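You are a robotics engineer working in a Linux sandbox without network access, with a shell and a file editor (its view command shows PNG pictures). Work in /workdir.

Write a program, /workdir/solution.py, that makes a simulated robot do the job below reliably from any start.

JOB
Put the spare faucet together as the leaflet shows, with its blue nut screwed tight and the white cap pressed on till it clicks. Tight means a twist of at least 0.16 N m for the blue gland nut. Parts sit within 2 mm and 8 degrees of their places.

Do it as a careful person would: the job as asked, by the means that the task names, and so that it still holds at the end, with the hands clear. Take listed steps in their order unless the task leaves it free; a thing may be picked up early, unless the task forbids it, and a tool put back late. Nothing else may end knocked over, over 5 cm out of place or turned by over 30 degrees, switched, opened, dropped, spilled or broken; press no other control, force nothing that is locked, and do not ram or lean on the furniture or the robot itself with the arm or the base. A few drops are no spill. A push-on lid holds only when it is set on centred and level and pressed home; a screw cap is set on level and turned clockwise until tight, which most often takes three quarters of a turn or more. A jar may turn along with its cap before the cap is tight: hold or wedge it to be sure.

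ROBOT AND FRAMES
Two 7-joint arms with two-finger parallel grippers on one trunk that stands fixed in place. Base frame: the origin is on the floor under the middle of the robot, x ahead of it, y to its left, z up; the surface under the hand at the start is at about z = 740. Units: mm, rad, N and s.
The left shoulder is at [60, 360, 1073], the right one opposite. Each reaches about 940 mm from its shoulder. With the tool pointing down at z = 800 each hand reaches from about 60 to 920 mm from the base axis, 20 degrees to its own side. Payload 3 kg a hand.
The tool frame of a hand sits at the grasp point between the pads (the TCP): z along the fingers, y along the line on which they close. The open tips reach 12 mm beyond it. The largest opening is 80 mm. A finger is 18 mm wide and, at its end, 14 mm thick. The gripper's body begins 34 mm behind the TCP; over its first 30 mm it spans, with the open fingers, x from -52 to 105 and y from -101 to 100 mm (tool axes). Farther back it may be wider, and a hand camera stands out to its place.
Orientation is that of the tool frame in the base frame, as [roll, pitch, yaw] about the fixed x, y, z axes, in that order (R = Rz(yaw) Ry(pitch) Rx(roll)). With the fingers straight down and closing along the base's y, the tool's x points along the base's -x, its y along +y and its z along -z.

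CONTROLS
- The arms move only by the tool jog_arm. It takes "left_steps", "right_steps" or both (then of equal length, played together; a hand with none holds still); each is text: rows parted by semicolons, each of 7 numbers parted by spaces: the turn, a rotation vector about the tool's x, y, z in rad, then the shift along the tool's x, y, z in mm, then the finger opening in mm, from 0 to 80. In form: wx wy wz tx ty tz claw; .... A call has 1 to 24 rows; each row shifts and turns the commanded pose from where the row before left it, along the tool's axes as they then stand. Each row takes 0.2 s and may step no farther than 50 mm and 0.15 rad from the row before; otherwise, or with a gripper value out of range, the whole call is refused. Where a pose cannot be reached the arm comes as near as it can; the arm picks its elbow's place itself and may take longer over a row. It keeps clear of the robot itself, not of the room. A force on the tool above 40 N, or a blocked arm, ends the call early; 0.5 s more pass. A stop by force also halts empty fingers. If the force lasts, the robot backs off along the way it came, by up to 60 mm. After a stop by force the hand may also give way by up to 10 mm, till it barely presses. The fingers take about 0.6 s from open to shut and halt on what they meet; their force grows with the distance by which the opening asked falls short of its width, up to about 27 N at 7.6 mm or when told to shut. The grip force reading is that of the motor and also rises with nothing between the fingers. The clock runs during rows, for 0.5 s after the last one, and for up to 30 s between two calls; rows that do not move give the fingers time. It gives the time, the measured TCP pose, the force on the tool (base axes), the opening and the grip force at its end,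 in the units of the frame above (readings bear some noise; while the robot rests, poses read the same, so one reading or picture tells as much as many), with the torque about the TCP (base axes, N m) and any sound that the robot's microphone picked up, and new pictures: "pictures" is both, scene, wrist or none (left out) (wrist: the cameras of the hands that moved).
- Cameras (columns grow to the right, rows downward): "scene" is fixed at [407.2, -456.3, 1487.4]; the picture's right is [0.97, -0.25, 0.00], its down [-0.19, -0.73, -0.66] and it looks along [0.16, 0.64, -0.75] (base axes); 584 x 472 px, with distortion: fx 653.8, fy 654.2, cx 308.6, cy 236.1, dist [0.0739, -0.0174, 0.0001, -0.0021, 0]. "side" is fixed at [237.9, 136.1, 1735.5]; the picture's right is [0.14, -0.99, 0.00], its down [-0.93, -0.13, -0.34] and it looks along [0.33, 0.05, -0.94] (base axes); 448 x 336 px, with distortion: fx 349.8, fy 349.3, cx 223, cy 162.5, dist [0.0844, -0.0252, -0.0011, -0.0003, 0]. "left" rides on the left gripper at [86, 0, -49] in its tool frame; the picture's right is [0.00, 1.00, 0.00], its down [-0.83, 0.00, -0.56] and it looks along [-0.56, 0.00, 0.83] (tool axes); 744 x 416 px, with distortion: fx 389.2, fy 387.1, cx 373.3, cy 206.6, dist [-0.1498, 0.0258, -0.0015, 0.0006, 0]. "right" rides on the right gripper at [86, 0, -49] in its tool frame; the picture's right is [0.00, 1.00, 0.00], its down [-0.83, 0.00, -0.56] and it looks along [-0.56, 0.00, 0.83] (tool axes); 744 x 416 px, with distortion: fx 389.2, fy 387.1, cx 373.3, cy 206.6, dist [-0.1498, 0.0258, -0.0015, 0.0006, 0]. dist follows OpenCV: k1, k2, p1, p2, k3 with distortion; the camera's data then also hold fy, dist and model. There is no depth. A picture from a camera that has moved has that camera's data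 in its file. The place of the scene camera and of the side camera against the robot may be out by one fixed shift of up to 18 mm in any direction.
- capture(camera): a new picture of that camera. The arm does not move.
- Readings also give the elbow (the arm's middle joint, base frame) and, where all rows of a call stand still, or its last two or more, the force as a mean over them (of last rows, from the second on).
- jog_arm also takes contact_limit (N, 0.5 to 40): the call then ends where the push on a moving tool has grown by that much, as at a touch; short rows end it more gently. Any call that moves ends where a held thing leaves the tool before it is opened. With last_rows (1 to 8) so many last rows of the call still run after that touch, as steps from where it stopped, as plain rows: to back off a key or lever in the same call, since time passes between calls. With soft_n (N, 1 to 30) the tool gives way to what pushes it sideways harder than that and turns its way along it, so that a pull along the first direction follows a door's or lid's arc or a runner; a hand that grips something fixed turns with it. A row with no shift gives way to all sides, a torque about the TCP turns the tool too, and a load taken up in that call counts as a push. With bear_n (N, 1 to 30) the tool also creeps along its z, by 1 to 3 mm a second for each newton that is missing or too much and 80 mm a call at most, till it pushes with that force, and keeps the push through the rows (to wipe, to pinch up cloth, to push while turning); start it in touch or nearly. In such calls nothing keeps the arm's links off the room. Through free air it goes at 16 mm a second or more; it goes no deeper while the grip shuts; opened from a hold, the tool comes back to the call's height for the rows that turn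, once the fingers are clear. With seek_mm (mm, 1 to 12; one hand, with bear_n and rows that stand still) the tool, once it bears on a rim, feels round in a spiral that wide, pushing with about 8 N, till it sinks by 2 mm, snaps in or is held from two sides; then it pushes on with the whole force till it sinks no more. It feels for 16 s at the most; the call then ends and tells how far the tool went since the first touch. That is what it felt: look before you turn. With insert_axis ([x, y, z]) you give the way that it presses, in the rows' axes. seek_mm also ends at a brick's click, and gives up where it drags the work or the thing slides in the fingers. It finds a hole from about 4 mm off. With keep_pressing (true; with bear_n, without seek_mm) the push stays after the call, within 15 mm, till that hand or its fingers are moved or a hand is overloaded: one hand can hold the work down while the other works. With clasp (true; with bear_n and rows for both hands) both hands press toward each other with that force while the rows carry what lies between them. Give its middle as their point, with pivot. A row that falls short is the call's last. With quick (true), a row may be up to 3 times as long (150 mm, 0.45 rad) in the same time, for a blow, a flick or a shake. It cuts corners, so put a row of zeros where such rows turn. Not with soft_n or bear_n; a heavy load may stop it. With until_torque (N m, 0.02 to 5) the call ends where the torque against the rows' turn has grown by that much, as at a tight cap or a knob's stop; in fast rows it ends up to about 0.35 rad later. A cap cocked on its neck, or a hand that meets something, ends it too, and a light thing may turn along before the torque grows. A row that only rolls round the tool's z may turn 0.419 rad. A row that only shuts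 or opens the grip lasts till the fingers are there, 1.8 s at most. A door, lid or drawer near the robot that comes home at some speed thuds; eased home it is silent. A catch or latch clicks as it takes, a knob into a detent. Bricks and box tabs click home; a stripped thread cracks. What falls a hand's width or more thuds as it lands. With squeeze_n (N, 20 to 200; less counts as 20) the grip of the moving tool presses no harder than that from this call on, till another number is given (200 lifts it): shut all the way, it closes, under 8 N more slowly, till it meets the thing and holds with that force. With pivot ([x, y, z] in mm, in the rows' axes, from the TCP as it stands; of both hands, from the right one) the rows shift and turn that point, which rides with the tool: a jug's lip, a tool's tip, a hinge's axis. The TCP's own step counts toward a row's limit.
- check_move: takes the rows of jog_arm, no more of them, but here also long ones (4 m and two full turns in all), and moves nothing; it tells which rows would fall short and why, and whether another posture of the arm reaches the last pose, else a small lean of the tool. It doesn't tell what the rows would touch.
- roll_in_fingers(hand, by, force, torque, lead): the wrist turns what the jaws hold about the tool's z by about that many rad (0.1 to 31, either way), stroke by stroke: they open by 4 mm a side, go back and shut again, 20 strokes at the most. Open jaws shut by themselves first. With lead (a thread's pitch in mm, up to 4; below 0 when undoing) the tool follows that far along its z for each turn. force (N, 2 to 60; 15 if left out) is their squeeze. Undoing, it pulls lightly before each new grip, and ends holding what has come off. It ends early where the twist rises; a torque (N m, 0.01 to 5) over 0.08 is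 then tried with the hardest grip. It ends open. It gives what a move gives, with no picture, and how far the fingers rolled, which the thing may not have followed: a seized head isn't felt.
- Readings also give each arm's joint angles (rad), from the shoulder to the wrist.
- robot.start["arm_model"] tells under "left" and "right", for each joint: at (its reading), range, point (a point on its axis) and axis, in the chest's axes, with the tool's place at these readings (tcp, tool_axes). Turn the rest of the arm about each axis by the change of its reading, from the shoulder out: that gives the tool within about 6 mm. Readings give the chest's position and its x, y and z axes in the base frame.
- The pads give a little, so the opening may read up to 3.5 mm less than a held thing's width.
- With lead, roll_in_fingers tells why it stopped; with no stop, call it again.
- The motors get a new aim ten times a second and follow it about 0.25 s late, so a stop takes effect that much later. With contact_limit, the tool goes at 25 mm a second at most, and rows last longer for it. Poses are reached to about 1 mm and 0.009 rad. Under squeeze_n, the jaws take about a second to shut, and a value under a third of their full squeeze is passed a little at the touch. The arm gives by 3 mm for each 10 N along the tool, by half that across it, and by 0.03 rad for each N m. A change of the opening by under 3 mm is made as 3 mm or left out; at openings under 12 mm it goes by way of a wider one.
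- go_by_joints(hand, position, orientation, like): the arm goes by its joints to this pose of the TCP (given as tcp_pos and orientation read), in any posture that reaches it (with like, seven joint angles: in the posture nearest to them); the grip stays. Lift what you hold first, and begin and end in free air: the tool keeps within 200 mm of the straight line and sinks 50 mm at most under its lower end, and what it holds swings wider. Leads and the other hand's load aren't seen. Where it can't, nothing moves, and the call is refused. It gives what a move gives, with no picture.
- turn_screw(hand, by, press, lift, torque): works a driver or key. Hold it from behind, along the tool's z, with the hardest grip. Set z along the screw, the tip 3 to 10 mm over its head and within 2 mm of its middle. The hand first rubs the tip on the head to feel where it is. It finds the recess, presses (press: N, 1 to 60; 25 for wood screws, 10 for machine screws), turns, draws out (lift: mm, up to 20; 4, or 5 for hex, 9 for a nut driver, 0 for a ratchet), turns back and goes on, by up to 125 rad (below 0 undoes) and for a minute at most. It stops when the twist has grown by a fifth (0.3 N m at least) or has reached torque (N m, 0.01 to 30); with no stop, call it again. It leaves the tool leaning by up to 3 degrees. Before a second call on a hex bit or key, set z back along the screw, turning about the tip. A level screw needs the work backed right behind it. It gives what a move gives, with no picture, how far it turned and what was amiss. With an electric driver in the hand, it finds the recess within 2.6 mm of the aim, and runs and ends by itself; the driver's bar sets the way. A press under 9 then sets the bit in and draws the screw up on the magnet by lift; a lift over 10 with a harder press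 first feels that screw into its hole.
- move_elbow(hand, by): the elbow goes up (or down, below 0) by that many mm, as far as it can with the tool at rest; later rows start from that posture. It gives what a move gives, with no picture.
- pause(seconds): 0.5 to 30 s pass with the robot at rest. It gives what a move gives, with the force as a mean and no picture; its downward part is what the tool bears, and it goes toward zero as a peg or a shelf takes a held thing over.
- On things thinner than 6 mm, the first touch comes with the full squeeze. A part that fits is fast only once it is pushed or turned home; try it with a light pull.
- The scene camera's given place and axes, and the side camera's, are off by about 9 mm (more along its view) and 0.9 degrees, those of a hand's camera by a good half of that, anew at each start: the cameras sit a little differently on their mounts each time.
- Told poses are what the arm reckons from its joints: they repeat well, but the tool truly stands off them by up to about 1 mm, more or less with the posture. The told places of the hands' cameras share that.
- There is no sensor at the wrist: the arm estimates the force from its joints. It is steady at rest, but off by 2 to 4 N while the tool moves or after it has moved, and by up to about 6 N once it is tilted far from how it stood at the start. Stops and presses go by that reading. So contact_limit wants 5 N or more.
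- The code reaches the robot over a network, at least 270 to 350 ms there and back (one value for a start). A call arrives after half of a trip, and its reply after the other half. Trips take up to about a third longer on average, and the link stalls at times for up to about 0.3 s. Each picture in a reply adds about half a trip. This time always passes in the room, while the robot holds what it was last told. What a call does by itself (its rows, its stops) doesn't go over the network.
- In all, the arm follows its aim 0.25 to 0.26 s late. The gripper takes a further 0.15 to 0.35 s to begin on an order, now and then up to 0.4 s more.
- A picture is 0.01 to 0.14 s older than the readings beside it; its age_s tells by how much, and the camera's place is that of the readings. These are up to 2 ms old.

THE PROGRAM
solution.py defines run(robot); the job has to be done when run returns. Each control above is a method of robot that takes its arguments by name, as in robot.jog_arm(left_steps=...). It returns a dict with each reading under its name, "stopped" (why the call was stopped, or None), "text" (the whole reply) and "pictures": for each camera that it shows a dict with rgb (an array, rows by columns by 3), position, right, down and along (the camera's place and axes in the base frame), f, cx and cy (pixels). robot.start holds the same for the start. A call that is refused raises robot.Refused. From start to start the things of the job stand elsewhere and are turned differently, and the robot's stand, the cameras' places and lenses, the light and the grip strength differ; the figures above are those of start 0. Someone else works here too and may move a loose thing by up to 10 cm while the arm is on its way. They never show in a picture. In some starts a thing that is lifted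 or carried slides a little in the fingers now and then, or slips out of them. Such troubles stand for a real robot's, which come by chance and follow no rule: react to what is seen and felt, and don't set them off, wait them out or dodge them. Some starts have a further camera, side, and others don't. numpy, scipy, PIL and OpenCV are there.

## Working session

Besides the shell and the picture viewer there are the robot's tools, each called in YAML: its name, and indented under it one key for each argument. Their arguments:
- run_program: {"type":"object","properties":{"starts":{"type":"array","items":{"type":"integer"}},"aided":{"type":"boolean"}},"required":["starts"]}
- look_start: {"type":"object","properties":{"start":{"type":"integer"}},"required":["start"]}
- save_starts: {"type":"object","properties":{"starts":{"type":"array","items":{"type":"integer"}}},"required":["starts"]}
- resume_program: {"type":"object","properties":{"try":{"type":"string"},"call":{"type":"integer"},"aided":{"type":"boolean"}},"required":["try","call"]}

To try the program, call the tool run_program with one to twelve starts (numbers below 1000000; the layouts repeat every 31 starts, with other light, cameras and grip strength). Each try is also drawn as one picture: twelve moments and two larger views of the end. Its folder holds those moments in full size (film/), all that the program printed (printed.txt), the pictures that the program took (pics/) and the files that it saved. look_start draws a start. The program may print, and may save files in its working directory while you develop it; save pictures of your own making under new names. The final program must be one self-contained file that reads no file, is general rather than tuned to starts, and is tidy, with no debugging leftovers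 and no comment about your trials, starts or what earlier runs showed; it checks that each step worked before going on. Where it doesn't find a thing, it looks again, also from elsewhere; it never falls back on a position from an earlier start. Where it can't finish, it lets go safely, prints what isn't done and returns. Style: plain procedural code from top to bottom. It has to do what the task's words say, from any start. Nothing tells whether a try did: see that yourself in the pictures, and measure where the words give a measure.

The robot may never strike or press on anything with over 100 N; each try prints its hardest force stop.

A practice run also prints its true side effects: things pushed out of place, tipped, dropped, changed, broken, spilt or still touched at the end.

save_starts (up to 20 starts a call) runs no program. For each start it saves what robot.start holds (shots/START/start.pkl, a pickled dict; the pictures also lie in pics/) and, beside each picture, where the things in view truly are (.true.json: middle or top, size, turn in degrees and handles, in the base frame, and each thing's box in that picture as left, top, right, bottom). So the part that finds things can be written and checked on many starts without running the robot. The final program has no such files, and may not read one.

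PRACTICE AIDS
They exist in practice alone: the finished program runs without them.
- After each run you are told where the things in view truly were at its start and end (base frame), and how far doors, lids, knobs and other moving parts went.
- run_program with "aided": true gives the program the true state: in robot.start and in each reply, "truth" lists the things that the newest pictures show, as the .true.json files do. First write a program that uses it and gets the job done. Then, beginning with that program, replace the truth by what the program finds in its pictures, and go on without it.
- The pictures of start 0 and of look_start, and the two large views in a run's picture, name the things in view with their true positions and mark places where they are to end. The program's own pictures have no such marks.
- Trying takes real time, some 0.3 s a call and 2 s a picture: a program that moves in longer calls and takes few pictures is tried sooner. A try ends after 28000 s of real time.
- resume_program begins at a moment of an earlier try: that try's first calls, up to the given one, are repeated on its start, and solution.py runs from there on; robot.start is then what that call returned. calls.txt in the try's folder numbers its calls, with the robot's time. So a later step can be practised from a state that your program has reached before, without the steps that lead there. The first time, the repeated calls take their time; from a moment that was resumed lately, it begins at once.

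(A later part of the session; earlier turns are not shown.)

```bash
cd /workdir; cat dev/src/c_see.py
```

```text
# ---------------------------------------------------------------- pictures

def tones_of(soft, hand):
    """Log brightness, red and blue of each pixel against the wood, made good where the picture is overexposed."""
    red, green, blue = np.moveaxis(np.log(soft + 6), -1, 0)
    tones = np.dstack([green, red - green, blue - green])
    clipped = np.moveaxis(soft > 248, -1, 0)
    if 'wood' not in world[hand]:
        warm = (red - blue > 0.3) & (red - blue < 1.0)
        world[hand]['wood'] = np.r_[np.median(green[warm]), np.median(tones[warm & ~clipped[0], 1:], axis=0)]
    tones -= world[hand]['wood'].astype(np.float32)
    glare = clipped[1] & (tones[..., 0] + tones[..., 2] < 0.42)
    tones[glare, 2] = np.minimum(tones[glare, 2], 0)
    tones[clipped[0], 1] = np.maximum(tones[clipped[0], 1], -0.5 * tones[clipped[0], 2])
    tones[..., 0] += np.clip((soft[..., 2] - 235) / 20, 0, 1) * np.maximum(0, 0.5 - tones[..., 0])
    return tones


def shoot(hand):
    shot = world['robot'].capture(camera=hand)['pictures'][hand]
    u, _, vt = np.linalg.svd(np.column_stack([shot['right'], shot['down'], shot['along']]))
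    soft = cv2.GaussianBlur(shot['rgb'].astype(np.float32), (0, 0), 0.7)
    cam = dict(told=(np.array(shot['position'], float), u @ vt), soft=soft, tones=tones_of(soft, hand),
               matrix=np.array([[shot['f'], 0, shot['cx']], [0, shot['fy'], shot['cy']], [0, 0, 1]]),
               dist=np.array(shot['dist'], float))
    return mounted(cam, world[hand]['mount'])


def mounted(cam, mount):
    """The camera with its told place corrected by a shift and a turn on its mount."""
    position, axes = cam['told']
    return dict(cam, position=position + axes @ mount[:3], axes=axes @ Rotation.from_rotvec(mount[3:6]).as_matrix())


def project(cam, points):
    q = (np.asarray(points, float) - cam['position']) @ cam['axes']
    x, y = np.moveaxis(q[..., :2] / np.maximum(q[..., 2:], 1e-3), -1, 0)
    k1, k2, p1, p2, k3 = cam['dist']
    r2 = np.minimum(x * x + y * y, 4.0)
    k = 1 + r2 * (k1 + r2 * (k2 + r2 * k3))
    bent = np.stack([x * k + 2 * p1 * x * y + p2 * (r2 + 2 * x * x), y * k + p1 * (r2 + 2 * y * y) + 2 * p2 * x * y], -1)
    return bent * cam['matrix'].diagonal()[:2] + cam['matrix'][:2, 2]


def on_level(cam, pixels, z):
    """Where the rays of these pixels meet the height z."""
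    flat = cv2.undistortPointsIter(np.asarray(pixels, float).reshape(-1, 1, 2), cam['matrix'], cam['dist'],
                                   None, None, (3, 30, 1e-8)).reshape(-1, 2)
    rays = np.c_[flat, np.ones(len(flat))] @ cam['axes'].T
    return cam['position'] + rays * ((z - cam['position'][2]) / rays[:, 2:])


def sample(image, pixels):
    where = np.clip(pixels, -1e4, 1e4).astype(np.float32).reshape(len(pixels), -1, 2)
    values = cv2.remap(image.astype(np.float32, copy=False), where, None, cv2.INTER_LINEAR)
    return values.reshape(pixels.shape[:-1] + image.shape[2:])


def level_grid(corner, size, cell, z):
    x, y = np.meshgrid(*(corner[k] + cell * np.arange(size[k]) for k in (0, 1)), indexing='ij')
    return np.stack([x, y, np.full(x.shape, float(z))], -1)


def colour_masks(tones):
    red, blue = tones[..., 1], tones[..., 2]
    return {'grey': (blue - red > 0.25) & (blue - red <= 1.0), 'blue': blue - red > 1.0,
            'red': (red > 0.35) & (blue > -0.3), 'brass': (blue < -0.33) & (red > 0.03)}


def not_wood(tones):
    return np.any(list(colour_masks(tones).values()), axis=0)


def view_pose(target, far, yaw, lean):
    """The pose from which the hand's camera has the target in the middle of its picture."""
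    return np.asarray(target, float) - frame(yaw, lean) @ (CAMERA + far * SIGHT), yaw, lean


def arc(radius, z, middle, half, count=40):
    """Points of a level circle about the origin, and their outward directions."""
    angles = np.radians(middle + np.linspace(-half, half, count))
    out = np.c_[np.cos(angles), np.sin(angles), np.zeros(count)]
    return radius * out + (0, 0, z), out


def heading(cam, p):
    x, y = (p - cam['position'])[:2]
    return np.degrees(np.arctan2(y, x))


def find_edges(cam, points, out, image, mix, span):
    """Search across a model's edge for the steepest rise of the mixed channels.

    Returns the pixels found, the directions of the search and a weight for each.
    """
    pixels = project(cam, points)
    along = project(cam, points + 0.1 * np.cross((0, 0, 1), out)) - pixels
    along /= np.linalg.norm(along, axis=1, keepdims=True)
    across = along[:, ::-1] * (1, -1)
    across *= np.sign(np.sum(across * (project(cam, points + 0.1 * out) - pixels), axis=1, keepdims=True))
    steps = np.arange(-span - 2, span + 2.01, 0.5)
    line = pixels[:, None] + across[:, None] * steps[:, None]
    profile = sum(sample(image, line + k * along[:, None]) for k in (-1, 0, 1)) / 3
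    profile = np.sum(profile * np.reshape(mix, (-1, 1, 3)), axis=2)
    slope = (profile[:, 3:] - profile[:, :-3]) / 1.5
    best, row = 1 + np.argmax(slope[:, 1:-1], axis=1), np.arange(len(points))
    before, peak, after = (slope[row, best + k] for k in (-1, 0, 1))
    offset = steps[best] + 0.75 + np.clip(0.25 * (before - after) / np.minimum(before - 2 * peak + after, -1e-6), -0.5, 0.5)
    inside = np.all((pixels > span + 3) & (pixels < np.array(image.shape[1::-1]) - span - 4), axis=1)
    good = inside & (peak >= np.maximum(before, after)) & (peak > 0.025)
    return pixels + across * offset[:, None], across, np.where(good, np.minimum(peak / 0.1, 1), 0)


def misfit(cam, points, edges):
    pixels, across, weight = edges
    return weight * np.sum((project(cam, points) - pixels) * across, axis=1)


def fit_edges(cam, pose, outline, spans):
    """Fit a pose (x, y, z, yaw) at its height to a picture. outline(cam, pose) gives the edges to go by."""
    pose = np.array(pose, float)
    for span in spans:
        points, out, image, mix = outline(cam, pose)
        edges = find_edges(cam, placed(points, pose), out @ spin(pose[3]).T, image, mix, span)
        free = [0, 1, 3] if np.abs(points[:, :2]).max() > 30 else [0, 1]
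        change = np.eye(4)[free]
        fit = least_squares(lambda d: np.r_[misfit(cam, placed(points, pose + d @ change), edges), 0.05 * d],
                            np.zeros(len(free)), loss='cauchy', f_scale=0.5)
        pose += fit.x @ change
    close = np.abs(misfit(cam, placed(points, pose), edges)) < edges[2]
    return dict(pose=pose, cam=cam, points=points @ spin(pose[3]).T, edges=edges, quality=np.mean(close * edges[2]))


def placed(points, pose):
    return points @ spin(pose[3]).T + pose[:3]


def solve_mount(sights):
    """The camera's mount, and the place of the one thing that all these fits show."""
    last = sights[-1]['pose']

    def errors(x):
        seen = [misfit(mounted(s['cam'], x), s['points'] + (*x[6:], last[2]), s['edges']) for s in sights]
        return np.concatenate(seen + [x[:3] / (2.7, 2.7, 4.5), x[3:6] / 0.0053])

    x = least_squares(errors, np.r_[np.zeros(6), last[:2]], loss='soft_l1', f_scale=0.5,
                      x_scale=[1, 1, 1, 0.01, 0.01, 0.01, 1, 1]).x
    return x[:6], np.r_[x[6:], last[2:]], np.mean(np.abs(errors(x)))


def calibrate(hand, pose, find):
    """Look at one thing from several sides, which gives both its pose and the camera's mount.

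    find(cam, pose) fits the thing to a picture. Returns its pose and the pictures.
    """
    ahead, sights = bearing(hand, pose) / 2, []
    for offset, turn in [((0, 0, 170), 0), ((0, 0, 110), 0), ((-20, -50, 80), 0), ((0, 0, 70), -75), ((0, 0, 70), 75),
                         ((0, 50, 60), 0), ((0, 0, 45), 0)]:
        travel(hand, drawn_in(hand, pose[:3] + offset, ahead + turn, 0), ahead + turn, 0)
        sight = find(shoot(hand), pose)
        if sight['quality'] > 0.35:
            sights.append(sight)
            mount, pose, error = solve_mount(sights)
            world[hand]['mount'] = mount
    print('  calibrated', hand, len(sights), sights and (round(error, 2), np.round(mount[:3], 1), np.round(pose, 1)))
    if len(sights) < 5 or error > 1.0:
        world[hand]['mount'] = np.zeros(6)
        raise Trouble(f'the looks of the {hand} camera do not agree')
    world[hand]['calibrated'] = True
    return pose, [mounted(sight['cam'], mount) for sight in sights]


# ---------------------------------------------------------------- the faucet

def on_axis(height):
    """The point on the bore's axis that high over the rim."""
    return world['bore'] + (0, 0, height)


def ring_kernel(inner, outer):
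    radius = np.hypot(*np.mgrid[-22:23, -22:23])
    ring = np.clip(radius - inner + 0.5, 0, 1) * np.clip(outer - radius + 0.5, 0, 1)
    return (ring / ring.sum()).astype(np.float32)


def spot_bore(cam):
    """The likeliest place of an orange ring with a dark inside at the rim's height, and its score."""
    grid = level_grid((520, -120), (400, 480), 1.0, RIM)
    tones = sample(cam['tones'], project(cam, grid))
    orange = colour_masks(tones)['brass'].astype(np.float32)
    slope = np.array(np.gradient(cv2.GaussianBlur(tones[..., 0], (0, 0), 0.7)))
    slope /= np.hypot(*slope) + 0.04
    out = np.mgrid[-22:23, -22:23] / (np.hypot(*np.mgrid[-22:23, -22:23]) + 1e-6)
    edge = sum(cv2.filter2D(slope[k], -1, (ring_kernel(14.8, 16.6) * out[k]).astype(np.float32)) for k in (0, 1))
    score = edge * cv2.filter2D(orange, -1, ring_kernel(13, 17.5)) ** 2
    best = np.unravel_index(score.argmax(), score.shape)
    return score[best], grid[best]


def rim_outline(cam, pose):
    """The rim's far outer edge, by its colour, and its near inner edge, by its brightness."""
    away = heading(cam, pose[:3])
    (far, far_out), (near, near_out) = arc(17.05, 0, away, 75), arc(15.5, 0, away + 180, 75)
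    mix = np.repeat([[-0.01, 0, 0.01], [0.01, 0.007, 0]], 40, axis=0)
    return np.vstack([far, near]), np.vstack([far_out, near_out]), cam['soft'], mix


def slide_outline(cam, pose, outline, span):
    """The pose within span of this one at which the outline lies on the most edges."""
    points, out, image, mix = outline(cam, pose)
    points, out = placed(points, pose), out @ spin(pose[3]).T
    count = int(4 * span) + 1
    shifts = level_grid((-span, -span), (count, count), 0.5, 0).reshape(-1, 1, 3)
    outer, inner = (sample(image, project(cam, points + shifts + side * out)) for side in (0.6, -0.6))
    score = np.tanh(np.sum((outer - inner) * mix, axis=2) / 0.1).mean(axis=1)
    return pose + np.r_[shifts[score.argmax(), 0], 0]


def measure_bore(cam, pose):
    return fit_edges(cam, slide_outline(cam, pose, rim_outline, 14), rim_outline, (4, 2.5, 2))


def direction_of(cams, colour, radius, height):
    """The direction and the width of what sticks out from the bore's axis in this colour."""
    points, out = arc(radius, height, 0, 179.5, 360)
    seen = [colour_masks(sample(cam['tones'], project(cam, points + world['bore'])))[colour] for cam in cams]
    there = np.mean(seen, axis=0) > 0.8
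    x, y, _ = there @ out
    return np.degrees(np.arctan2(y, x)), np.radians(there.sum()) * radius


def on_faucet(points):
    return placed(np.asarray(points), (*world['bore'][:2], TABLE, world['spout'] + 180))


def faucet_pieces(margin=0.0):
    ball = np.vstack([arc(np.cos(up), np.sin(up), 0, 171, 20)[0] for up in np.radians([-65, -30, 0, 30, 65])])
    return [on_faucet(ball * (radius + margin) + (x, 0, z)) for x, z, radius in FAUCET]


def faucet_points():
    """Points on the faucet, on its plate and round the space under it."""
    under = [arc(radius, z, 0, 171, 20)[0] + (x, 0, 0) for x, top, radius in FAUCET for z in np.arange(5, top, 9)]
    return np.vstack(faucet_pieces() + [on_faucet(points) for points in under]
                     + [on_faucet(level_grid(PLATE[0], (27, 25), 5.0, PLATE[1, 2]).reshape(-1, 3))])


def map_obstacles(cams):
    """Points on all that stands on the table besides the loose parts.

    What hides the wood is taken to rise away from the robot as steeply as the leaflet's stand.
    """
    grid = level_grid(MAP_CORNER, MAP_SIZE, CELL, TABLE)
    bare, hidden = np.zeros((2, *MAP_SIZE), bool)
    for cam in cams:
        pixels = project(cam, grid)
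        seen = sample(~fingers_in(cam), pixels) > 0.9
        covered = sample(not_wood(cam['tones']), pixels) > 0.5
        bare |= seen & ~covered
        hidden |= seen & covered
    x, y, _ = np.moveaxis((grid - world['bore']) @ spin(world['spout'] + 180), -1, 0)
    hidden &= ~bare & ~((x > -110) & (x < 120) & (np.abs(y) < 62))
    for name, part in world['parts'].items():
        for point in part_points(name, part)[::7]:
            hidden &= np.hypot(*np.moveaxis(grid[..., :2] - point[:2], -1, 0)) > 15
    hidden = ndimage.binary_opening(ndimage.binary_closing(hidden, iterations=2), iterations=2)
    depth = np.zeros(MAP_SIZE)
    for row in range(1, MAP_SIZE[0]):
        depth[row] = (depth[row - 1] + CELL) * hidden[row]
    height = np.where(hidden, np.clip(1.75 * depth, 25, 330), 0)
    height[:, np.sum(hidden, axis=0) * CELL > 400] = 330
    lowest = ndimage.minimum_filter(height, 3)
    points = [grid[(height >= z) & (lowest < z)] + (0, 0, z) for z in np.arange(5, 331, 10)]
    world['fixed'] = np.vstack(points + [faucet_points()])
    world['bare'] = bare


def fingers_in(cam):
    """Where the picture shows the hand's own open fingers."""
    rows, columns = np.mgrid[:cam['tones'].shape[0], :cam['tones'].shape[1]]
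    side = np.abs(columns - cam['matrix'][0, 2])
    return (rows > 0.72 * len(rows) + np.maximum(0, side - 250) * 0.5) & (side > 105)


# ---------------------------------------------------------------- the loose parts

def handle_edge(side, z, first, last):
    x = np.linspace(first, last, 20)
    return np.c_[x, side * np.interp(x, *HANDLE[:2]), np.full(20, z)]


def part_pieces(name, tipped):
    """The part as convex pieces, each given by points on its edges. Tipped by 90, its top points along x."""
    pieces = [np.vstack([arc(radius, z, 0, 180, 37)[0] for z in ends]) for radius, *ends in PARTS[name]['drums']]
    if name == 'lever':
        pieces.append(np.vstack([handle_edge(side, z, 0, HANDLE[0][-1]) for side in (-1, 1) for z in (0, HANDLE[2])]))
    if tipped == 90:
        middle, angle = (26, 103.5) if name == 'spindle' else (pieces[0][:, 2].mean(), 90)
        pieces = [Rotation.from_euler('y', angle, degrees=True).apply(piece - (0, 0, middle)) for piece in pieces]
        lowest = np.vstack(pieces)[:, 2].min()
        pieces = [piece - (0, 0, lowest) for piece in pieces]
    return pieces


def part_points(name, part):
    return placed(np.vstack(part_pieces(name, part['tipped'])), part['pose'])


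def silhouette(cam, pieces, corner, shape):
    mask = np.zeros(shape, np.uint8)
    for piece in pieces:
        piece = piece[(piece - cam['position']) @ cam['axes'][:, 2] > 5]
        if not len(piece):
            continue
        hull = cv2.convexHull((project(cam, piece) - corner).astype(np.float32))
        cv2.fillConvexPoly(mask, np.round(hull * 16).astype(np.int32), 1, shift=4)
    return mask > 0


def match_blob(cam, name, tipped, blob, corner, hidden):
    """Put the part where what would be seen of it covers the blob best; the score is their overlap."""
    pixels = np.argwhere(blob)[:, ::-1] + corner
    middle = pixels.mean(axis=0)
    pieces, yaws = part_pieces(name, tipped), [0.0]
    if name == 'strainer':                # its polished sides mirror the wood
        pieces = [pieces[0][pieces[0][:, 2] > 21] if tipped == 90 else pieces[0] * (1, 1, 0.3) + (0, 0, 8.4)]
    if tipped == 90:
        yaws = range(0, 360 if name == 'spindle' else 180, 4) if name == world['fallen'] else world['parts'][name]['pose'][3:]
    elif name == 'lever':
        spread = on_level(cam, pixels[::3], TABLE + 6)[:, :2]
        x, y = np.linalg.eigh(np.cov(spread.T))[1][:, 1]
        yaws = np.degrees(np.arctan2(y, x)) + np.array([0, 180])
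    pose, matches = np.r_[on_level(cam, middle, TABLE + 8)[0, :2], TABLE, 0], []
    for yaw in yaws:
        pose = np.r_[pose[:3], yaw]
        for _ in range(2 if tipped == 90 and matches else 4):
            whole = silhouette(cam, [placed(piece, pose) for piece in pieces], corner, blob.shape)
            mask = whole & ~hidden
            if not mask.any():
                break
            ends = on_level(cam, [middle, np.argwhere(mask)[:, ::-1].mean(axis=0) + corner], TABLE + 8)
            pose[:2] += (ends[0] - ends[1])[:2]
        score = np.sum(mask & blob) / (np.sum(mask | blob) + 0.3 * np.sum(whole & hidden))
        matches.append(dict(name=name, score=score, pose=pose, tipped=tipped))
    return max(matches, key=lambda match: match['score'])


def candidates(colour, place):
    """The loose parts that a blob at this place may be, each with the way it is tipped."""
    for name in world['todo']:
        known = world['parts'].get(name, dict(pose=place, tipped=0))
        if PARTS[name]['colour'] == colour and np.linalg.norm(known['pose'][:2] - place[:2]) < 130:
            for tipped in (0, 90) if name == world['fallen'] and name != 'lever' else [known['tipped']]:
                yield name, tipped


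def spot_parts(cam):
    """The best match for each blob that has wood around it."""
    found, other = [], not_wood(cam['tones'])
    faucet, plate = (silhouette(cam, pieces, (0, 0), other.shape) for pieces in
                     (faucet_pieces(4), [on_faucet(list(itertools.product(*(PLATE + [[-3], [3]]).T)))]))
    for colour, mask in colour_masks(cam['tones']).items():
        hidden = faucet | plate if colour == 'grey' else faucet
        mask = ndimage.binary_fill_holes(ndimage.binary_closing(mask & ~hidden, iterations=2))
        mask = ndimage.binary_opening(mask & ~hidden)
        labels, _ = ndimage.label(mask)
        for label, box in enumerate(ndimage.find_objects(labels), 1):
            if any(s.start < 4 or s.stop > size - 4 for s, size in zip(box, mask.shape)):
                continue
            box = tuple(slice(max(0, s.start - 40), s.stop + 40) for s in box)
            blob, corner = labels[box] == label, np.array([box[1].start, box[0].start])
            middle = np.argwhere(blob)[:, ::-1].mean(axis=0) + corner
            place = on_level(cam, middle, TABLE + 8)[0]
            scale = ((place - cam['position']) @ cam['axes'][:, 2]) / cam['matrix'][0, 0]
            area = blob.sum() * scale ** 2
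            around = ndimage.binary_dilation(blob, iterations=7) & ~ndimage.binary_dilation(blob, iterations=3)
            wood = around & ~other[box]
            if (not 150 < area < 3500 or wood.sum() <= 0.6 * np.sum(around & ~faucet[box] & ~plate[box])
                    or np.linalg.norm(place - world['bore']) > 480):
                continue
            light = cam['tones'][box][..., 0]
            light = np.percentile(light[blob], 75) - np.percentile(light[wood], 75)
            matches = [match_blob(cam, name, tipped, blob, corner, hidden[box]) for name, tipped in candidates(colour, place)]
            for match in matches if colour == 'grey' else []:
                slack = 0.45 if match['tipped'] else 0.25
                match['score'] -= 2 * max(0, abs(light - PARTS[match['name']]['tone'][0]) - slack)
            found += sorted(matches, key=lambda match: match['score'])[-1:]
    return found


def top_outline(name):
    """The edges of the part that stand out against the table: the far side of its top, and the handle."""
    def outline(cam, pose):
        radius, _, top = PARTS[name]['drums'][0]
        away = heading(cam, pose[:3]) - pose[3]
        points, out = arc(radius, top, away, 75)
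        if name == 'spindle':
            keep = np.abs(np.linspace(-75, 75, len(points))) > 32
            points, out = points[keep], out[keep]
        if name == 'lever':
            near, near_out = arc(radius, 0.5, away + 180, 70)
            points, out = np.vstack([points, near]), np.vstack([out, near_out])
            points, out = points[out[:, 0] < 0.3], out[out[:, 0] < 0.3]
            eye = (cam['position'] - pose[:3]) @ spin(pose[3])
            for side in (-1, 1):
                points = np.vstack([points, handle_edge(side, 0.5 if side * eye[1] > 7 else HANDLE[2], 22, 56)])
                out = np.vstack([out, [(0, side, 0)] * 20])
        tone = np.array(PARTS[name]['tone'])
        mix = tone * (0.15, 1, 1)
        return points, out, cam['tones'], -mix / (mix @ tone)
    return outline


def disc_windows(cam, foot):
    """The direction in which the two dark windows lie, of a disc whose foot is about there."""
    points, out = zip(*(arc(radius, 11, 0, 178, 90) for radius in (6, 7, 8)))
    away, pulls = spin(heading(cam, foot))[:, 0], []
    for shift in np.arange(-9, 3.1, 0.75):
        light = sample(cam['tones'], project(cam, np.array(points) + foot + shift * away))[..., 0]
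        dark = np.clip(np.percentile(light, 75) - light - 0.12, 0, 0.2).sum(axis=0)
        pulls.append(np.sum(dark * (out[0][:, 0] + 1j * out[0][:, 1]) ** 2))
    return np.degrees(np.angle(max(pulls, key=abs))) / 2


def measure_part(cam, name, guesses):
    """The exact pose of a part that stands close to the camera, near one of these poses."""
    outline = top_outline(name)
    sights = [fit_edges(cam, slide_outline(cam, pose, outline, 5), outline, (4, 2.5, 2)) for pose in guesses]
    sight = max(sights, key=lambda sight: sight['quality'])
    if name == 'disc':
        sight['pose'][3] = disc_windows(cam, sight['pose'][:3])
    return sight


def upside_down(cam, name, pose):
    return False


def note_parts(cams):
    """Keep the best sighting of each loose part, and return their names."""
    matches = sorted((match for cam in cams for match in spot_parts(cam)), key=lambda match: match['score'])
    best = {match['name']: match for match in matches if match['score'] > 0.6}
    for name, part in best.items():
        if part['tipped'] == 90 and name != 'spindle':        # its outline is the same from both ends
            before = world['parts'].get(name, part)['pose'][3]
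            part['pose'][3] = before + wrap(part['pose'][3] - before, 180)
        world['parts'][name] = part
    return list(best)


def survey(shift, turn):
    """Pictures of the whole work area from the left hand."""
    cams = []
    for x, y, lean in [(520, 330, -18), (760, 330, -10), (740, 20, -4), (520, -60, -16)]:
        target = (x + shift[0], y + shift[1], TABLE)
        p, yaw, lean = view_pose(target, 400, 0.7 * bearing('left', target) + turn, lean)
        travel('left', drawn_in('left', p, yaw, lean), yaw, lean)
        cams.append(shoot('left'))
    return cams
```

```bash
cd /workdir; cat dev/src/d_plan.py
```

```text
# ---------------------------------------------------------------- choosing a grip

def clearance(points, p, yaw, lean, opening):
    """How near the hand in this pose comes to any of the points."""
    half = opening / 2
    finger = [[(-9, half, -8), (9, half + 15, TIP)], [(-11, half, -34), (11, half + 28, -8)]]
    q = (points - p) @ frame(yaw, lean)
    q[:, 1] = np.abs(q[:, 1])
    room = 60.0
    for low, high in finger + HAND:
        near = q[np.all((q > np.subtract(low, room)) & (q < np.add(high, room)), axis=1)]
        room = np.linalg.norm(near - np.clip(near, low, high), axis=1).min(initial=room)
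    return room


def obstacles(but=None, near=None):
    others = [part_points(name, part)[::3] for name, part in world['parts'].items() if name != but]
    points = np.vstack([world['fixed']] + others)
    return points if near is None else points[np.linalg.norm(points[:, :2] - near[:2], axis=1) < 300]


def hidden_share(name, p, yaw, lean):
    """How much of the part's rim the faucet hides from the camera of a hand in this pose."""
    radius, _, top = PARTS[name]['drums'][0]
    eye = p + frame(yaw, lean) @ CAMERA
    rim = arc(radius, top, 0, 165, 12)[0] + world['parts'][name]['pose'][:3] - eye
    others = world['faucet'] - eye
    along = others @ rim.T / np.sum(rim ** 2, axis=1)
    aside = np.sum(others ** 2, axis=1)[:, None] - along ** 2 * np.sum(rim ** 2, axis=1)
    return np.mean(np.any((aside < 4 ** 2) & (along < 1), axis=0))


def over_tips(lean):
    """The height of the TCP over the lowest corner of the fingertips."""
    return TIP * np.cos(np.radians(lean)) + 8.5 * np.sin(np.radians(abs(lean)))


def fitting_yaw(name, turned):
    """The hand's yaw over the faucet when it holds the part turned by so much against itself."""
    middle = bearing('left', world['bore']) if world['lean'] else 0
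    if name == 'disc':                    # its windows lie across the spout
        return middle + wrap(world['spout'] + 90 - turned - middle, 180)
    if name == 'lever':
        return wrap(world['spout'] - turned)
    return 0.0


def possible_grips(name):
    """Ways to hold the part, whatever the room: the place of the fingertips against it, the hand's
    yaw and lean, the lean to set it down with, the width held and a price for being awkward."""
    yaw, tipped = world['parts'][name]['pose'][3], world['parts'][name]['tipped']
    width, tips, radius = PARTS[name]['width'], PARTS[name]['tips'], PARTS[name]['drums'][0][0]
    leans = {world['lean'], 0, 9, 16, 24, 31, -12, -24, -34, -42, -49}
    turns, lowest = range(0, 360, 10), tips if name == 'spindle' else 2
    if tipped == 90:
        turns = (yaw, yaw + 180)
        tips = lowest = 2 if name == 'spindle' else max(2, radius - 9)
    if tipped and name == 'lever':        # stood on the end of its handle, it topples the right way up
        yield (0, 0, lowest), yaw, 32, -80, width, -100
    elif tipped:                          # rocking the hand turns the part by a quarter
        for turn in turns[:1] if tipped == 90 and name in ('spindle', *FACES) else turns:
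            yield (0, 0, lowest), turn, -48, 32, width, -100
    if name == 'lever':                   # by its hub, by its handle, or from any side by the hub's top
        for lean, end in itertools.product(leans, (0, 180)):
            for turn in (0, 8, -8, 18, -18):
                yield (0, 0, tips), yaw + end + turn, lean, lean, width, abs(lean) + 0.3 * abs(turn)
            yield 40 * spin(yaw)[:, 0] + (0, 0, 1.5), yaw + end, lean, lean, 14, 20 + abs(lean)
        for turn in [] if tipped else turns:
            yield (0, 0, HANDLE[2] + 0.6), turn, 0, 0, width, 30
    else:
        for lean, turn in itertools.product(leans, turns):
            steep = abs(lean) > 20
            for back in (0, 8 if name == 'spindle' else 5)[:1 + (steep and tipped != 90)]:
                place = (0, 0, lowest if steep else tips) - back * np.sign(lean) * spin(turn)[:, 0]
                yield place, turn, lean, lean, width, abs(lean + 30 * (tipped == 90)) + 2 * back


def reachable_grips(name):
    """The grips that a hand can reach, with their prices. A direct one takes the part straight on to the faucet."""
    part = world['parts'][name]
    for (tips, yaw, lean, release, width, price), hand in itertools.product(possible_grips(name), SHOULDER):
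        p = part['pose'][:3] + tips + (0, 0, over_tips(lean))
        middle = bearing(hand, p) - 40 * SIDE[hand]
        yaw = middle + wrap(yaw - middle)
        if not in_reach(hand, p, yaw, lean):
            continue
        final = fitting_yaw(name, wrap(part['pose'][3] - yaw))
        usual = np.allclose(tips, (0, 0, PARTS[name]['tips']))
        direct = (hand == 'left' and lean == world['lean'] and usual and not part['tipped']
                  and abs(final) <= 70 and in_reach(hand, on_axis(40), final, lean))
        grip = dict(hand=hand, p=p, yaw=yaw, lean=lean, release=release, width=width, direct=direct)
        price += (0.15 * abs(final) if direct else 100 + 15 * (hand == 'right')) + 0.1 * abs(yaw - bearing(hand, p))
        price += 60 * sum(same_grip(grip, failed, 25) for failed in world['failed'])
        price -= 60 * same_grip(grip, dict(world[hand], hand=hand), 3)
        for gap, dearer in [(17, 0), (10, 25)]:
            yield price + dearer, dict(grip, opening=width + gap)


def choose_grip(name):
    """The cheapest grip, with a price also on being short of room or of sight."""
    points, best, lowest = obstacles(name, world['parts'][name]['pose']), None, np.inf
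    for price, grip in sorted(reachable_grips(name), key=lambda choice: choice[0]):
        if price >= lowest:
            break
        room = clearance(points, grip['p'], grip['yaw'], grip['lean'], grip['opening'])
        if room > 2.5 - same_grip(grip, dict(world[grip['hand']], hand=grip['hand']), 3):
            price += 3 * max(0, 20 - room) + 20 * max(0, 8 - room)
            price += 250 * hidden_share(name, grip['p'] + (0, 0, 40), grip['yaw'], grip['lean'])
            grip['room'] = room; grip['hid'] = hidden_share(name, grip['p'] + (0, 0, 40), grip['yaw'], grip['lean'])
            if price < lowest:
                best, lowest = grip, price
    if not best:
        raise Trouble('no hand can get at it')
    return best


def same_grip(one, other, angle):
    return (one['hand'] == other['hand'] and np.linalg.norm(one['p'][:2] - other['p'][:2]) < 8
            and abs(one['yaw'] - other['yaw']) < angle and abs(one['lean'] - other['lean']) < angle / 2)


def way_out(name, grip):
    """The shortest level shift of the gripped part that leaves nothing over it."""
    points, own = obstacles(name, grip['p']), part_points(name, world['parts'][name])[::3]
    tall = points[points[:, 2] > TABLE + 25]
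    for far, direction in itertools.product(range(0, 100, 6), range(0, 360, 30)):
        shift = far * spin(direction)[:, 0]
        if (cdist(tall[:, :2], (own + shift)[:, :2]).min(initial=99) > 5
                and clearance(points, grip['p'] + shift, grip['yaw'], grip['lean'], grip['width']) > 2.5):
            return shift
    raise Trouble('it is hemmed in')


# ---------------------------------------------------------------- taking and setting down

def search(name):
    """Look for the part all over the table, from other places each time."""
    world['fallen'] = name
    for shift, turn in SURVEYS:
        if name in note_parts(survey(shift, turn)):
            return
    raise Lost(f'the {name} is nowhere to be seen')


def look_closely(cam, name):
    """Spot and measure the part in a picture. A fit counts for less where the part was not also spotted."""
    before = world['parts'][name]['pose']
    seen = name in note_parts([cam])
    if world['parts'][name]['tipped'] == 90:
        return dict(quality=float(seen))
    sight = measure_part(cam, name, [world['parts'][name]['pose'], before][:1 + seen])
    print('   look', seen, round(sight['quality'], 2), np.round(sight['pose'], 1)) if sight['quality'] < 0.75 else None
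    sight['quality'] -= 0.15 * (not seen)
    if sight['quality'] > 0.35:
        world['parts'][name]['pose'] = sight['pose']
    return sight


def inspect(name):
    """Find out how a part lies that may have fallen: on its side from straight above, upside down from a slant."""
    hand, place = 'left', world['parts'][name]['pose'][:3]
    az = bearing(hand, place)
    p, yaw, lean = view_pose(place, 180, az - (180 if distance(hand, place) > 700 else 90), -32)
    world[hand]['opening'] = 80
    travel(hand, drawn_in(hand, p, yaw, lean), yaw, lean)
    note_parts([shoot(hand)])
    world['fallen'] = None
    if world['parts'][name]['tipped'] == 90 or name not in FACES:
        return
    for turn in (0, -60, 60, -120, -180):
        p = world['parts'][name]['pose'][:3] + (0, 0, 50)
        travel(hand, drawn_in(hand, p, az + turn, 0), az + turn, 0)
        cam = shoot(hand)
        sight = look_closely(cam, name)
        if sight['quality'] > 0.5:
            world['parts'][name]['tipped'] = 180 * upside_down(cam, name, sight['pose'])
            return


def approach(name):
    """Bring a hand over the part, until two looks agree on how to grip it."""
    grip, looks = None, 0
    for _ in range(12):
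        if name not in world['parts']:
            search(name)
        if name == world['fallen']:
            inspect(name)
        last, grip = grip, choose_grip(name)
        hand = grip['hand']
        looks = looks + 1 if last and same_grip(grip, last, 5) else 0
        if looks == 2 and np.linalg.norm(grip['p'] - last['p']) < 3:
            return grip
        if looks:
            looks = 1
            move_exactly(hand, grip['p'] + (0, 0, 22 + max(0, grip['lean'])), grip['yaw'])
        else:
            world['failed'].append(grip)
            if not world[hand].get('calibrated') and world['parts'][name]['tipped'] != 90:
                calibrate(hand, world['parts'][name]['pose'], lambda cam, _: look_closely(cam, name))
            world[hand]['opening'] = grip['opening']
            travel(hand, grip['p'] + (0, 0, 55), grip['yaw'], grip['lean'])
            world['failed'].pop()
        if look_closely(shoot(hand), name)['quality'] <= 0.35:
            del world['parts'][name]
            grip = None
    raise Trouble('it was not seen clearly')


def take(name):
    """Grip the part and lift it. Returns whether it can go straight on to the faucet."""
    grip = approach(name)
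    hand, p, part = grip['hand'], grip['p'], world['parts'][name]
    out = way_out(name, grip)
    world['failed'].append(grip)
    move(hand, p + (0, 0, 22), grip['yaw'])
    lower(hand, p)
    if abs(set_fingers(hand, 0) - grip['width']) > 2.5:
        set_fingers(hand, grip['opening'])
        raise Trouble('the fingers did not shut on it')
    world['failed'].clear()
    del world['parts'][name]
    here, axes = measured(hand)
    world['held'] = dict(grip, name=name, tipped=part['tipped'], turned=part['pose'][3] - grip['yaw'],
                         offset=(part['pose'][:3] - here) @ axes * (1, 0, 1), points=(part_points(name, part) - here) @ axes)
    debug_shot(hand)
    if out.any():
        print('  out', np.round(out))
        move(hand, p + (0, 0, 3))
        move(hand, p + out + (0, 0, 3))
    rise(hand)
    return grip['direct']


def let_go():
    held = world.pop('held')
    set_fingers(held['hand'], held['width'] + 17)
    rise(held['hand'])


def free_spots():
    """Bare places on the table within the left hand's easy reach, the roomiest first."""
    grid = level_grid(MAP_CORNER, MAP_SIZE, CELL, TABLE)[::4, ::4]
    bare = ndimage.distance_transform_edt(np.pad(world['bare'], 1))[1:-1:4, 1:-1:4] * CELL
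    near = np.linalg.norm(grid - world['bore'], axis=2) < 400
    spots = grid[(bare > 45) & near & (np.abs(distance('left', grid) - 630) < 100)]
    points = obstacles()
    gaps = cdist(spots[:, :2], points[:, :2]) - 60 * (points[:, 2] > TABLE + 30)
    far = np.linalg.norm(spots - on_axis(-105) + (170, 0, 0), axis=1)
    return spots[np.argsort(0.05 * far - np.minimum(gaps.min(axis=1), 100))]


def set_down():
    """Put the held part on a free spot, turned so that the left hand can take it well."""
    held = world['held']
    hand, name, lean = held['hand'], held['name'], held['release']
    tipped, turned = held['tipped'], held['turned']
    if lean != held['lean']:
        tipped, turned = (0, 180) if name == 'lever' else (tipped - 90, 0)
    if held['tipped']:
        world['fallen'] = name
    for spot, turn in itertools.product(free_spots(), (0, 40, -40, 80, -80)):
        yaw = az = bearing(hand, spot)
        if lean < -60:
            yaw -= 90 * SIDE[hand]
        elif name == 'lever' or tipped:
            wanted = bearing('left', spot) - 90 if tipped else world['spout']
            yaw += SIDE[hand] * np.clip(wrap(SIDE[hand] * (wanted - turned - az) + 40) - 40, -170, 100)
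        yaw += turn
        axes = frame(yaw, lean)
        p = spot - np.r_[(axes @ held['offset'])[:2], min((held['points'] @ axes[2]).min(), -over_tips(lean))]
        if (in_reach(hand, p, yaw, lean) and distance(hand, wrist_at(p, yaw, lean)) > 450
                and clearance(obstacles(near=p), p, yaw, lean, held['width'] + 17) > 15):
            travel(hand, p + (0, 0, 15), yaw, lean)
            move(hand, p - (0, 0, 1), step=2, contact_limit=6)
            let_go()
            world['parts'][name] = dict(pose=np.r_[spot, yaw + turned], tipped=tipped)
            return
    raise Trouble('there is no free spot on the table')
```

```bash
cd /workdir; cat dev/src/e_steps.py; cat dev/wrap.py; cat /tmp/x.py
```

```text
# ---------------------------------------------------------------- fitting a part

def tcp_for(height, yaw):
    """The TCP that puts the held part's foot on the bore's axis, that high over the rim."""
    return on_axis(height) - frame(yaw, world['lean']) @ world['held']['offset']


def press(force, **options):
    """Push down with this force; returns how far the hand sank and what was heard."""
    before = measured('left')[0][2]
    jog('left', [[0] * 6] * 6, bear_n=force, **options)
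    adopt_pose('left')
    return before - world['left']['p'][2], world['reply'].get('heard') or ''


def put_on(name):
    """Bring the held part down the bore's axis, as far as it goes or the fingers can follow it."""
    hand, part = 'left', PARTS[name]
    top = 0 if 'spindle' in world['todo'] else SPINDLE_TOP
    goal = -4 if name == 'nut' else max(part['seat'], 0.8 - part['tips'])
    yaw = fitting_yaw(name, world['held']['turned'])
    travel(hand, tcp_for(top + 12, yaw), yaw, world['lean'])
    if name == 'disc':                    # it may have turned in the fingers
        yaw = fitting_yaw(name, disc_windows(shoot(hand), on_axis(top + 12)) - yaw)
    else:
        debug_shot(hand)
    move_exactly(hand, tcp_for(top + 2, yaw), yaw)
    aim = tcp_for(goal, yaw)
    move(hand, aim - (0, 0, 0 if goal > part['seat'] and name != 'nut' else 2), step=1.5, contact_limit=7)
    short = measured(hand)[0][2] - aim[2]
    print(name, 'short', round(short, 1))
    for _ in range(2):
        if short > 2.5:
            short -= press(8, seek_mm=3)[0]
            print('  after seek', round(short, 1), world['reply']['stopped'][28:80])
    if short > (2.5 if top == 0 and name != 'spindle' else 7):
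        raise Trouble('it does not go in')
    if name == 'cap' and not any('snap' in press(force)[1] for force in (14, 20, 26)):
        raise Trouble('it did not click')
    let_go()


def look_at_faucet(back, height):
    """A picture from this far beside the bore's axis and this high over the rim, or the nearest in reach."""
    hand = 'left'
    az = bearing(hand, world['bore'])
    for nearer in range(0, 200, 4):
        for yaw in (0, az + 45, az + 80):
            p = on_axis(height) - back * spin(yaw)[:, 0] - frame(yaw, 0) @ CAMERA - nearer * spin(az)[:, 0]
            if in_reach(hand, p, yaw, 0):
                travel(hand, p, yaw, 0)
                return shoot(hand)
    raise Trouble('the faucet is out of reach')


def lever_error():
    """How far the lever's handle points off the spout, or None if there is no handle."""
    direction, width = direction_of([look_at_faucet(90, 160)], 'blue', 52, PARTS['lever']['seat'] + 5)
    print('lever', round(direction, 1), round(width, 1))
    return wrap(direction - world['spout']) if 10 < width < 25 else None


def seen_in_place(name):
    """Whether a look from above shows the part's top where it belongs."""
    if name == 'lever':
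        return lever_error() is not None
    part = PARTS[name]
    cam = look_at_faucet(30, 125) if part['seat'] < -15 else look_at_faucet(60, 140)
    radius, _, top = part['drums'][0]
    away = heading(cam, world['bore'])
    if name == 'strainer':
        points = np.vstack([arc(r, 1.5, away, 80)[0] for r in (3, 5, 7)])
    else:
        points = arc(0.8 * radius, top, away + 180 * (part['seat'] > -20), 70)[0]
    tones = sample(cam['tones'], project(cam, points + on_axis(part['seat'])))
    rim = sample(cam['tones'], project(cam, arc(16.3, 0, 0, 180)[0] + world['bore']))
    light = tones[:, 0] - np.median(rim[:, 0])
    matches = {'strainer': light > -1.25, 'seat ring': light < -1.2, 'disc': light > -0.8}
    share = np.mean(matches.get(name, colour_masks(tones)[part['colour']]))
    print('  seen', name, round(share, 2), np.round(np.median(light), 2), np.round(np.median(tones, axis=0), 2),
          )
    return share > 0.6


def seat_spindle():
    """Press the parts home through the spindle, whose height tells if they all lie flat."""
    hand, top = 'left', on_axis(SPINDLE_TOP + TIP)
    world[hand]['opening'] = 0
    travel(hand, top + (0, 0, 14), 0, world['lean'])
    move(hand, top - (0, 0, 3), step=1.5, contact_limit=7)
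    for force in (12, 25):
        press(force)
        high = world[hand]['p'][2] - top[2]
        print('  spindle high', round(high, 1))
        if high < 1.8:
            break
    move_exactly(hand, top + (0, 0, 14))
    if abs(high) > 2.5:
        raise Trouble('the parts in the bore do not lie flat')
    square_spindle()


def square_spindle():
    """Shut the fingers on the spindle's square, which turns it, and set it in line with the spout."""
    hand, p, yaw = 'left', on_axis(PARTS['lever']['seat'] + 3 + TIP), wrap(world['spout'], 90)
    set_fingers(hand, 24)
    lower(hand, p)
    for turn in (0, 30, -30):
        move_exactly(hand, p, yaw + turn)
        width = set_fingers(hand, 0)
        print('  square', turn, width)
        if abs(width - SQUARE) < 1:
            move(hand, p, yaw)
        set_fingers(hand, 24)
        if abs(width - SQUARE) < 1:
            return
    raise Trouble('the spindle could not be turned')


def screw_nut():
    """Turn the nut down by quarter turns, until twice in a row it holds against more twist than is asked for."""
    hand, lean = 'left', world['lean']
    p, yaw = on_axis(over_tips(lean)), bearing(hand, world['bore']) + 45
    world[hand]['opening'] = 54
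    travel(hand, p + (0, 0, 25), yaw, lean)
    lower(hand, p)
    held = 0
    for _ in range(20):
        move_exactly(hand, p, yaw, lean)
        set_fingers(hand, 0)
        stopped = move(hand, p - (0, 0, 1), yaw - 90, until_torque=0.3)
        turned = yaw - world[hand]['yaw']
        world['screwed'] += turned
        held = held + 1 if stopped and turned < 20 else 0
        set_fingers(hand, 54)
        if held == 2:
            break
    print('  nut', round(world['screwed']), held)
    if held < 2 or world['screwed'] < 800:
        raise Trouble('the nut did not run down and tighten')


def straighten_lever():
    """Shut the fingers on the handle over the spout until it points along it."""
    hand = 'left'
    for _ in range(3):
        error = lever_error()
        if error is None:
            break
        if abs(error) < 3:
            return
        world[hand]['opening'] = 70
        p = on_axis(PARTS['lever']['seat'] - 2 + TIP) + 45 * spin(world['spout'])[:, 0]
        travel(hand, p + (0, 0, 25), wrap(world['spout'], 180), 0)
        lower(hand, p)
        set_fingers(hand, 14)
        set_fingers(hand, 40)
    raise Trouble('the lever does not point along the spout')


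FINISH = {'spindle': seat_spindle, 'nut': screw_nut, 'lever': straighten_lever, 'cap': straighten_lever}


def recover():
    """Get the hands free and up after a step that failed. The part in question has to be found anew."""
    for name in world['todo'][:1]:
        world['parts'].pop(name, None)
    if 'held' in world:
        hand = world['held']['hand']
        rise(hand)
        if world['reply'][hand + '_opening'] > world['held']['width'] - 5:
            set_down()
        else:
            let_go()
    for hand in SHOULDER:
        rise(hand)


def persist(step, tries):
    """Do the step with the first of these arguments, and with the next whenever it fails."""
    for arguments in tries:
        try:
            return step(*arguments)
        except Trouble as trouble:
            reason = trouble
            print(f'{world["todo"][0]}: {trouble}')
            recover()
    raise Lost(reason)


def fit(name):
    """Fetch the part and put it on, unless a try that was cut short has left it in its place."""
    if name not in world['parts'] and world['brought'] == name and seen_in_place(name):
        return
    while not take(name):
        set_down()
    world['brought'] = name
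    put_on(name)
    if not seen_in_place(name):
        world['brought'] = None
        raise Trouble('it is not in its place')


def prepare(shift, turn):
    """Find the faucet, the parts and what is in the way."""
    cams = survey(shift, turn)
    rough = max((spot_bore(cam) for cam in cams), key=lambda spot: spot[0])[1]
    p, yaw, lean = view_pose(rough, 260, bearing('left', rough), 0)
    travel('left', drawn_in('left', p, yaw, lean), yaw, lean)
    bore, close = calibrate('left', np.r_[spot_bore(shoot('left'))[1], 0], measure_bore)
    world['bore'] = bore[:3]
    world['spout'], width = direction_of(close, 'brass', 45, -30)
    print('spout', round(world['spout'], 1), round(width))
    if not 8 < width < 50:
        raise Trouble('the spout was not seen')
    world['faucet'] = np.vstack(faucet_pieces())
    cams = [mounted(cam, world['left']['mount']) for cam in cams]
    note_parts(cams)
    map_obstacles(cams)
    aslant = bearing('left', bore) + 46
    world['lean'] = next((lean for lean in range(20) if in_reach('left', on_axis(CARRY - RIM), aslant, lean)), 20)


def run(robot):
    world.clear()
    world.update(robot=robot, reply=robot.start, parts={}, todo=list(PARTS), failed=[], fixed=np.zeros((0, 3)),
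                 brought=None, fallen=None, screwed=0.0)
    for hand in SHOULDER:
        world[hand] = dict(opening=80.0, mount=np.zeros(6))
        adopt_pose(hand)
    try:
        persist(prepare, SURVEYS)
        for name in PARTS:
            persist(fit, [[name]] * 8)
            if name in FINISH:
                persist(FINISH[name], [[]] * 3)
            world['todo'].remove(name)
            fitted = dict(pose=np.r_[on_axis(PARTS[name]['seat']), world['spout']], tipped=0)
            world['fixed'] = np.vstack([world['fixed'], part_points(name, fitted)[::2]])
    except (Trouble, Lost, robot.Refused) as trouble:
        print(f'Not done: {", ".join(world["todo"])} ({trouble})')
    try:
        recover()
        for hand in ('right', 'left'):
            park(hand)
    except (Trouble, robot.Refused) as trouble:
        print(f'The hands could not be moved clear ({trouble})')




# ======== development logging (not part of the program)
import pickle as _pickle, sys as _sys, time as _time
_KEY={'strainer':'strainer','seat ring':'seat ring','disc':'valve disc','spindle':'spindle','packing ring':'packing','nut':'gland','lever':'faucet lever','cap':'lever cap'}
_log={'n':0,'truth':{}}
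class _Spy:
    def __init__(s,r): s.r=r; s.start=r.start; s.Refused=r.Refused
    def __getattr__(s,k):
        f=getattr(s.r,k)
        def g(**kw):
            r=f(**kw); _log['call']=_log.get('call',0)+1
            if isinstance(r,dict) and 'left_tcp_pos' in r and k!='capture':
                h='right' if 'right_steps' in kw or kw.get('hand')=='right' else 'left'; fr=_sys._getframe(1); st=[]
                while fr and fr.f_code.co_name!='run': st.append(fr.f_code.co_name); fr=fr.f_back
                A=Rotation.from_euler('xyz',r[h+'_orientation']).as_matrix()
                open('log.txt','a').write(f"{_log['call']} {r['clock']} {'<'.join(st[1:5])} {h[0]} {r[h+'_tcp_pos']} y{np.degrees(np.arctan2(-A[0,1],A[1,1])):.1f} l{np.degrees(np.arcsin(-A[2,0])):.1f} F{r[h+'_contact_force']} Tz{r[h+'_wrist_torque'][2]} o{r[h+'_opening']} e{np.round(r[h+'_elbow']).astype(int)} { {a:b for a,b in kw.items() if 'steps' not in a} or ''} {r.get('heard') or ''} {(r.get('stopped') or '')[:110]}\n")
            if k=='capture':
                fr=_sys._getframe(2); fr=fr.f_back if fr.f_code.co_name=='debug_shot' else fr; h=kw['camera']; tag=fr.f_code.co_name; name=world['todo'][0].replace(' ','') if world.get('todo') else 'end'
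                for t in r.get('truth',[]): _log['truth'][t['name']]=t
                p=dict(r['pictures'][h]); p['rgb']=cv2.imencode('.png',p['rgb'])[1]
                W={q:world[q] for q in ('held','bore','lean','spout','parts','todo','fallen') if q in world}
                _log['n']+=1
                _pickle.dump(dict(pic=p,hand=h,arm=dict(world[h]),reply={a:b for a,b in world['reply'].items() if a not in('pictures','arm_model','truth')},truth=r.get('truth'),world=W),open(f"p{_log['n']:03d}_{name}_{tag}.pkl",'wb'))
                if 'held' in world and r.get('truth'):
                    H=world['held']; t=[t for t in r['truth'] if _KEY[H['name']] in t['name']]
                    if t:
                        t=t[0]; P,A=measured(h); c=np.array(t['centre'],float)
                        if H['name']=='lever': c-=28.5*spin(t['yaw'])[:,0]
                        c[2]-=t['size'][2]/2 if t['tilt']<1 else PARTS[H['name']]['drums'][-1][2]/2
                        e=(c-P)@A-H['offset']
                        if (np.abs(e).max()>1.9 or t['tilt']>2) and not H['tipped']: print('   ~slid',H['name'],tag,_log['n'],np.round(e,1),'tilt',t['tilt'],'yaw',round(wrap(t['yaw']-world[h]['yaw']-H['turned'])))
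            elif isinstance(r,dict):
                if k=='move_elbow': _log['el']=_log.get('el',0)+1; False and print('   ~elbow',world['reply'][kw['hand']+'_elbow'],r[kw['hand']+'_elbow'],r['stopped'],round(r['clock']-world['reply']['clock'],1),np.round(np.array(r[kw['hand']+'_tcp_pos'])-world['reply'][kw['hand']+'_tcp_pos'],1))
                if r.get('heard'): print('   ~heard',r['heard'],r['clock'])
                if r.get('stopped') and 'as much as was asked' not in r['stopped'] and 'torque grew' not in r['stopped'] and 'it sank' not in r['stopped'] and k=='jog_arm': print('   ~stop',r['clock'],r['stopped'][:150],r['left_tcp_pos'],r['left_opening'])
                _log['elbow']=max(_log.get('elbow',(0,0)),(round(r['left_elbow'][1]),r['clock'])); _log['q7']=max(_log.get('q7',0),abs(r['left_joint angles'][6]) if k=='jog_arm' else 0)
            return r
        return g
def debug_shot(hand): shoot(hand)
_run=run; _choose=choose_grip; _prepare=prepare
def choose_grip(name):
    c=_choose(name); k=(name,c['hand'],c['lean'],c['direct'],round(c['yaw']/8),round(c['p'][0]/20))
    if k!=_log.get('c'): print('  plan',name,c['hand'][0],round(c['yaw']),round(c['lean']),'' if c['direct'] else f"relay {c['release']} w{c['width']}",f"r{c['room']:.0f}"*bool(c['room']<15),*np.round(world['parts'][name]['pose'][[0,1,3]]).astype(int),world['parts'][name]['tipped'] or '')
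    _log['c']=k; return c
def prepare(*a):
    _prepare(*a); print('prepared',np.round(world['bore'],2),np.round(world['left']['mount'][:3],1),'lean',world['lean'],'missing',[n for n in PARTS if n not in world['parts']])
    _pickle.dump({k:v for k,v in world.items() if k not in('robot','reply')},open('world.pkl','wb'))
def run(robot):
    t=_time.process_time()
    try: _run(_Spy(robot))
    finally: print('END',_log.get('el'),'elbow',_log.get('elbow'),'q7',_log.get('q7'),'cpu',round(_time.process_time()-t),'pics',_log['n'],'todo',world.get('todo'))

def _truth(name):
    r=world['robot'].capture(camera='left')
    t=[t for t in r['truth'] if _KEY[name] in t['name']]
    return t[0] if t else None
def gallery(name):
    c=world['parts'][name]['pose'][:3]; az=bearing('left',c); world['left']['opening']=PARTS[name]['width']+17
    for dist,turn,lean in [(400,0,-10),(130,-100,0),(130,30,0)]:
        p,yaw,lean=view_pose(c,dist,az+turn,lean)
        try: travel('left',drawn_in('left',p,yaw,lean),yaw,lean)
        except Trouble as e: print(e); continue
        t=_truth(name)
    print('   TRUE',name,world['parts'][name]['tipped'],np.round(world['parts'][name]['pose']),t and (t['centre'],t['yaw'],t['tilt']))
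    return t
def _run(robot):
    world.clear()
    world.update(robot=robot, reply=robot.start, parts={}, todo=list(PARTS), failed=[], fixed=np.zeros((0, 3)), brought=None, fallen=None, screwed=0.0)
    for hand in SHOULDER:
        world[hand] = dict(opening=80.0, mount=np.zeros(6)); adopt_pose(hand)
    persist(prepare, SURVEYS)
    _pg=possible_grips
    for name in ['lever','strainer','spindle','cap']:
        world['todo']=[name]+[n for n in PARTS if n!=name]; world['fallen']=None
        world['parts'][name]['tipped']=180*(name!='spindle')
        for k in range(4):
            try:
                globals()['possible_grips']=_pg
                if name=='spindle' and k==0: globals()['possible_grips']=lambda n:[((0,0,21),t,-48,32,11,0) for t in range(0,360,20)]
                take(name)
                if name=='spindle' and k==0: world['held']['tipped']=180
                set_down()
                if world['fallen']: inspect(name)
            except Trouble as e: print('TROUBLE',e); recover(); search(name); inspect(name)
            t=gallery(name)
            if t and (t['tilt']>170 or (name=='spindle' and k and t['tilt']<5)): break
            if t and t['tilt']<5 and name!='spindle': world['parts'][name]['tipped']=180
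```

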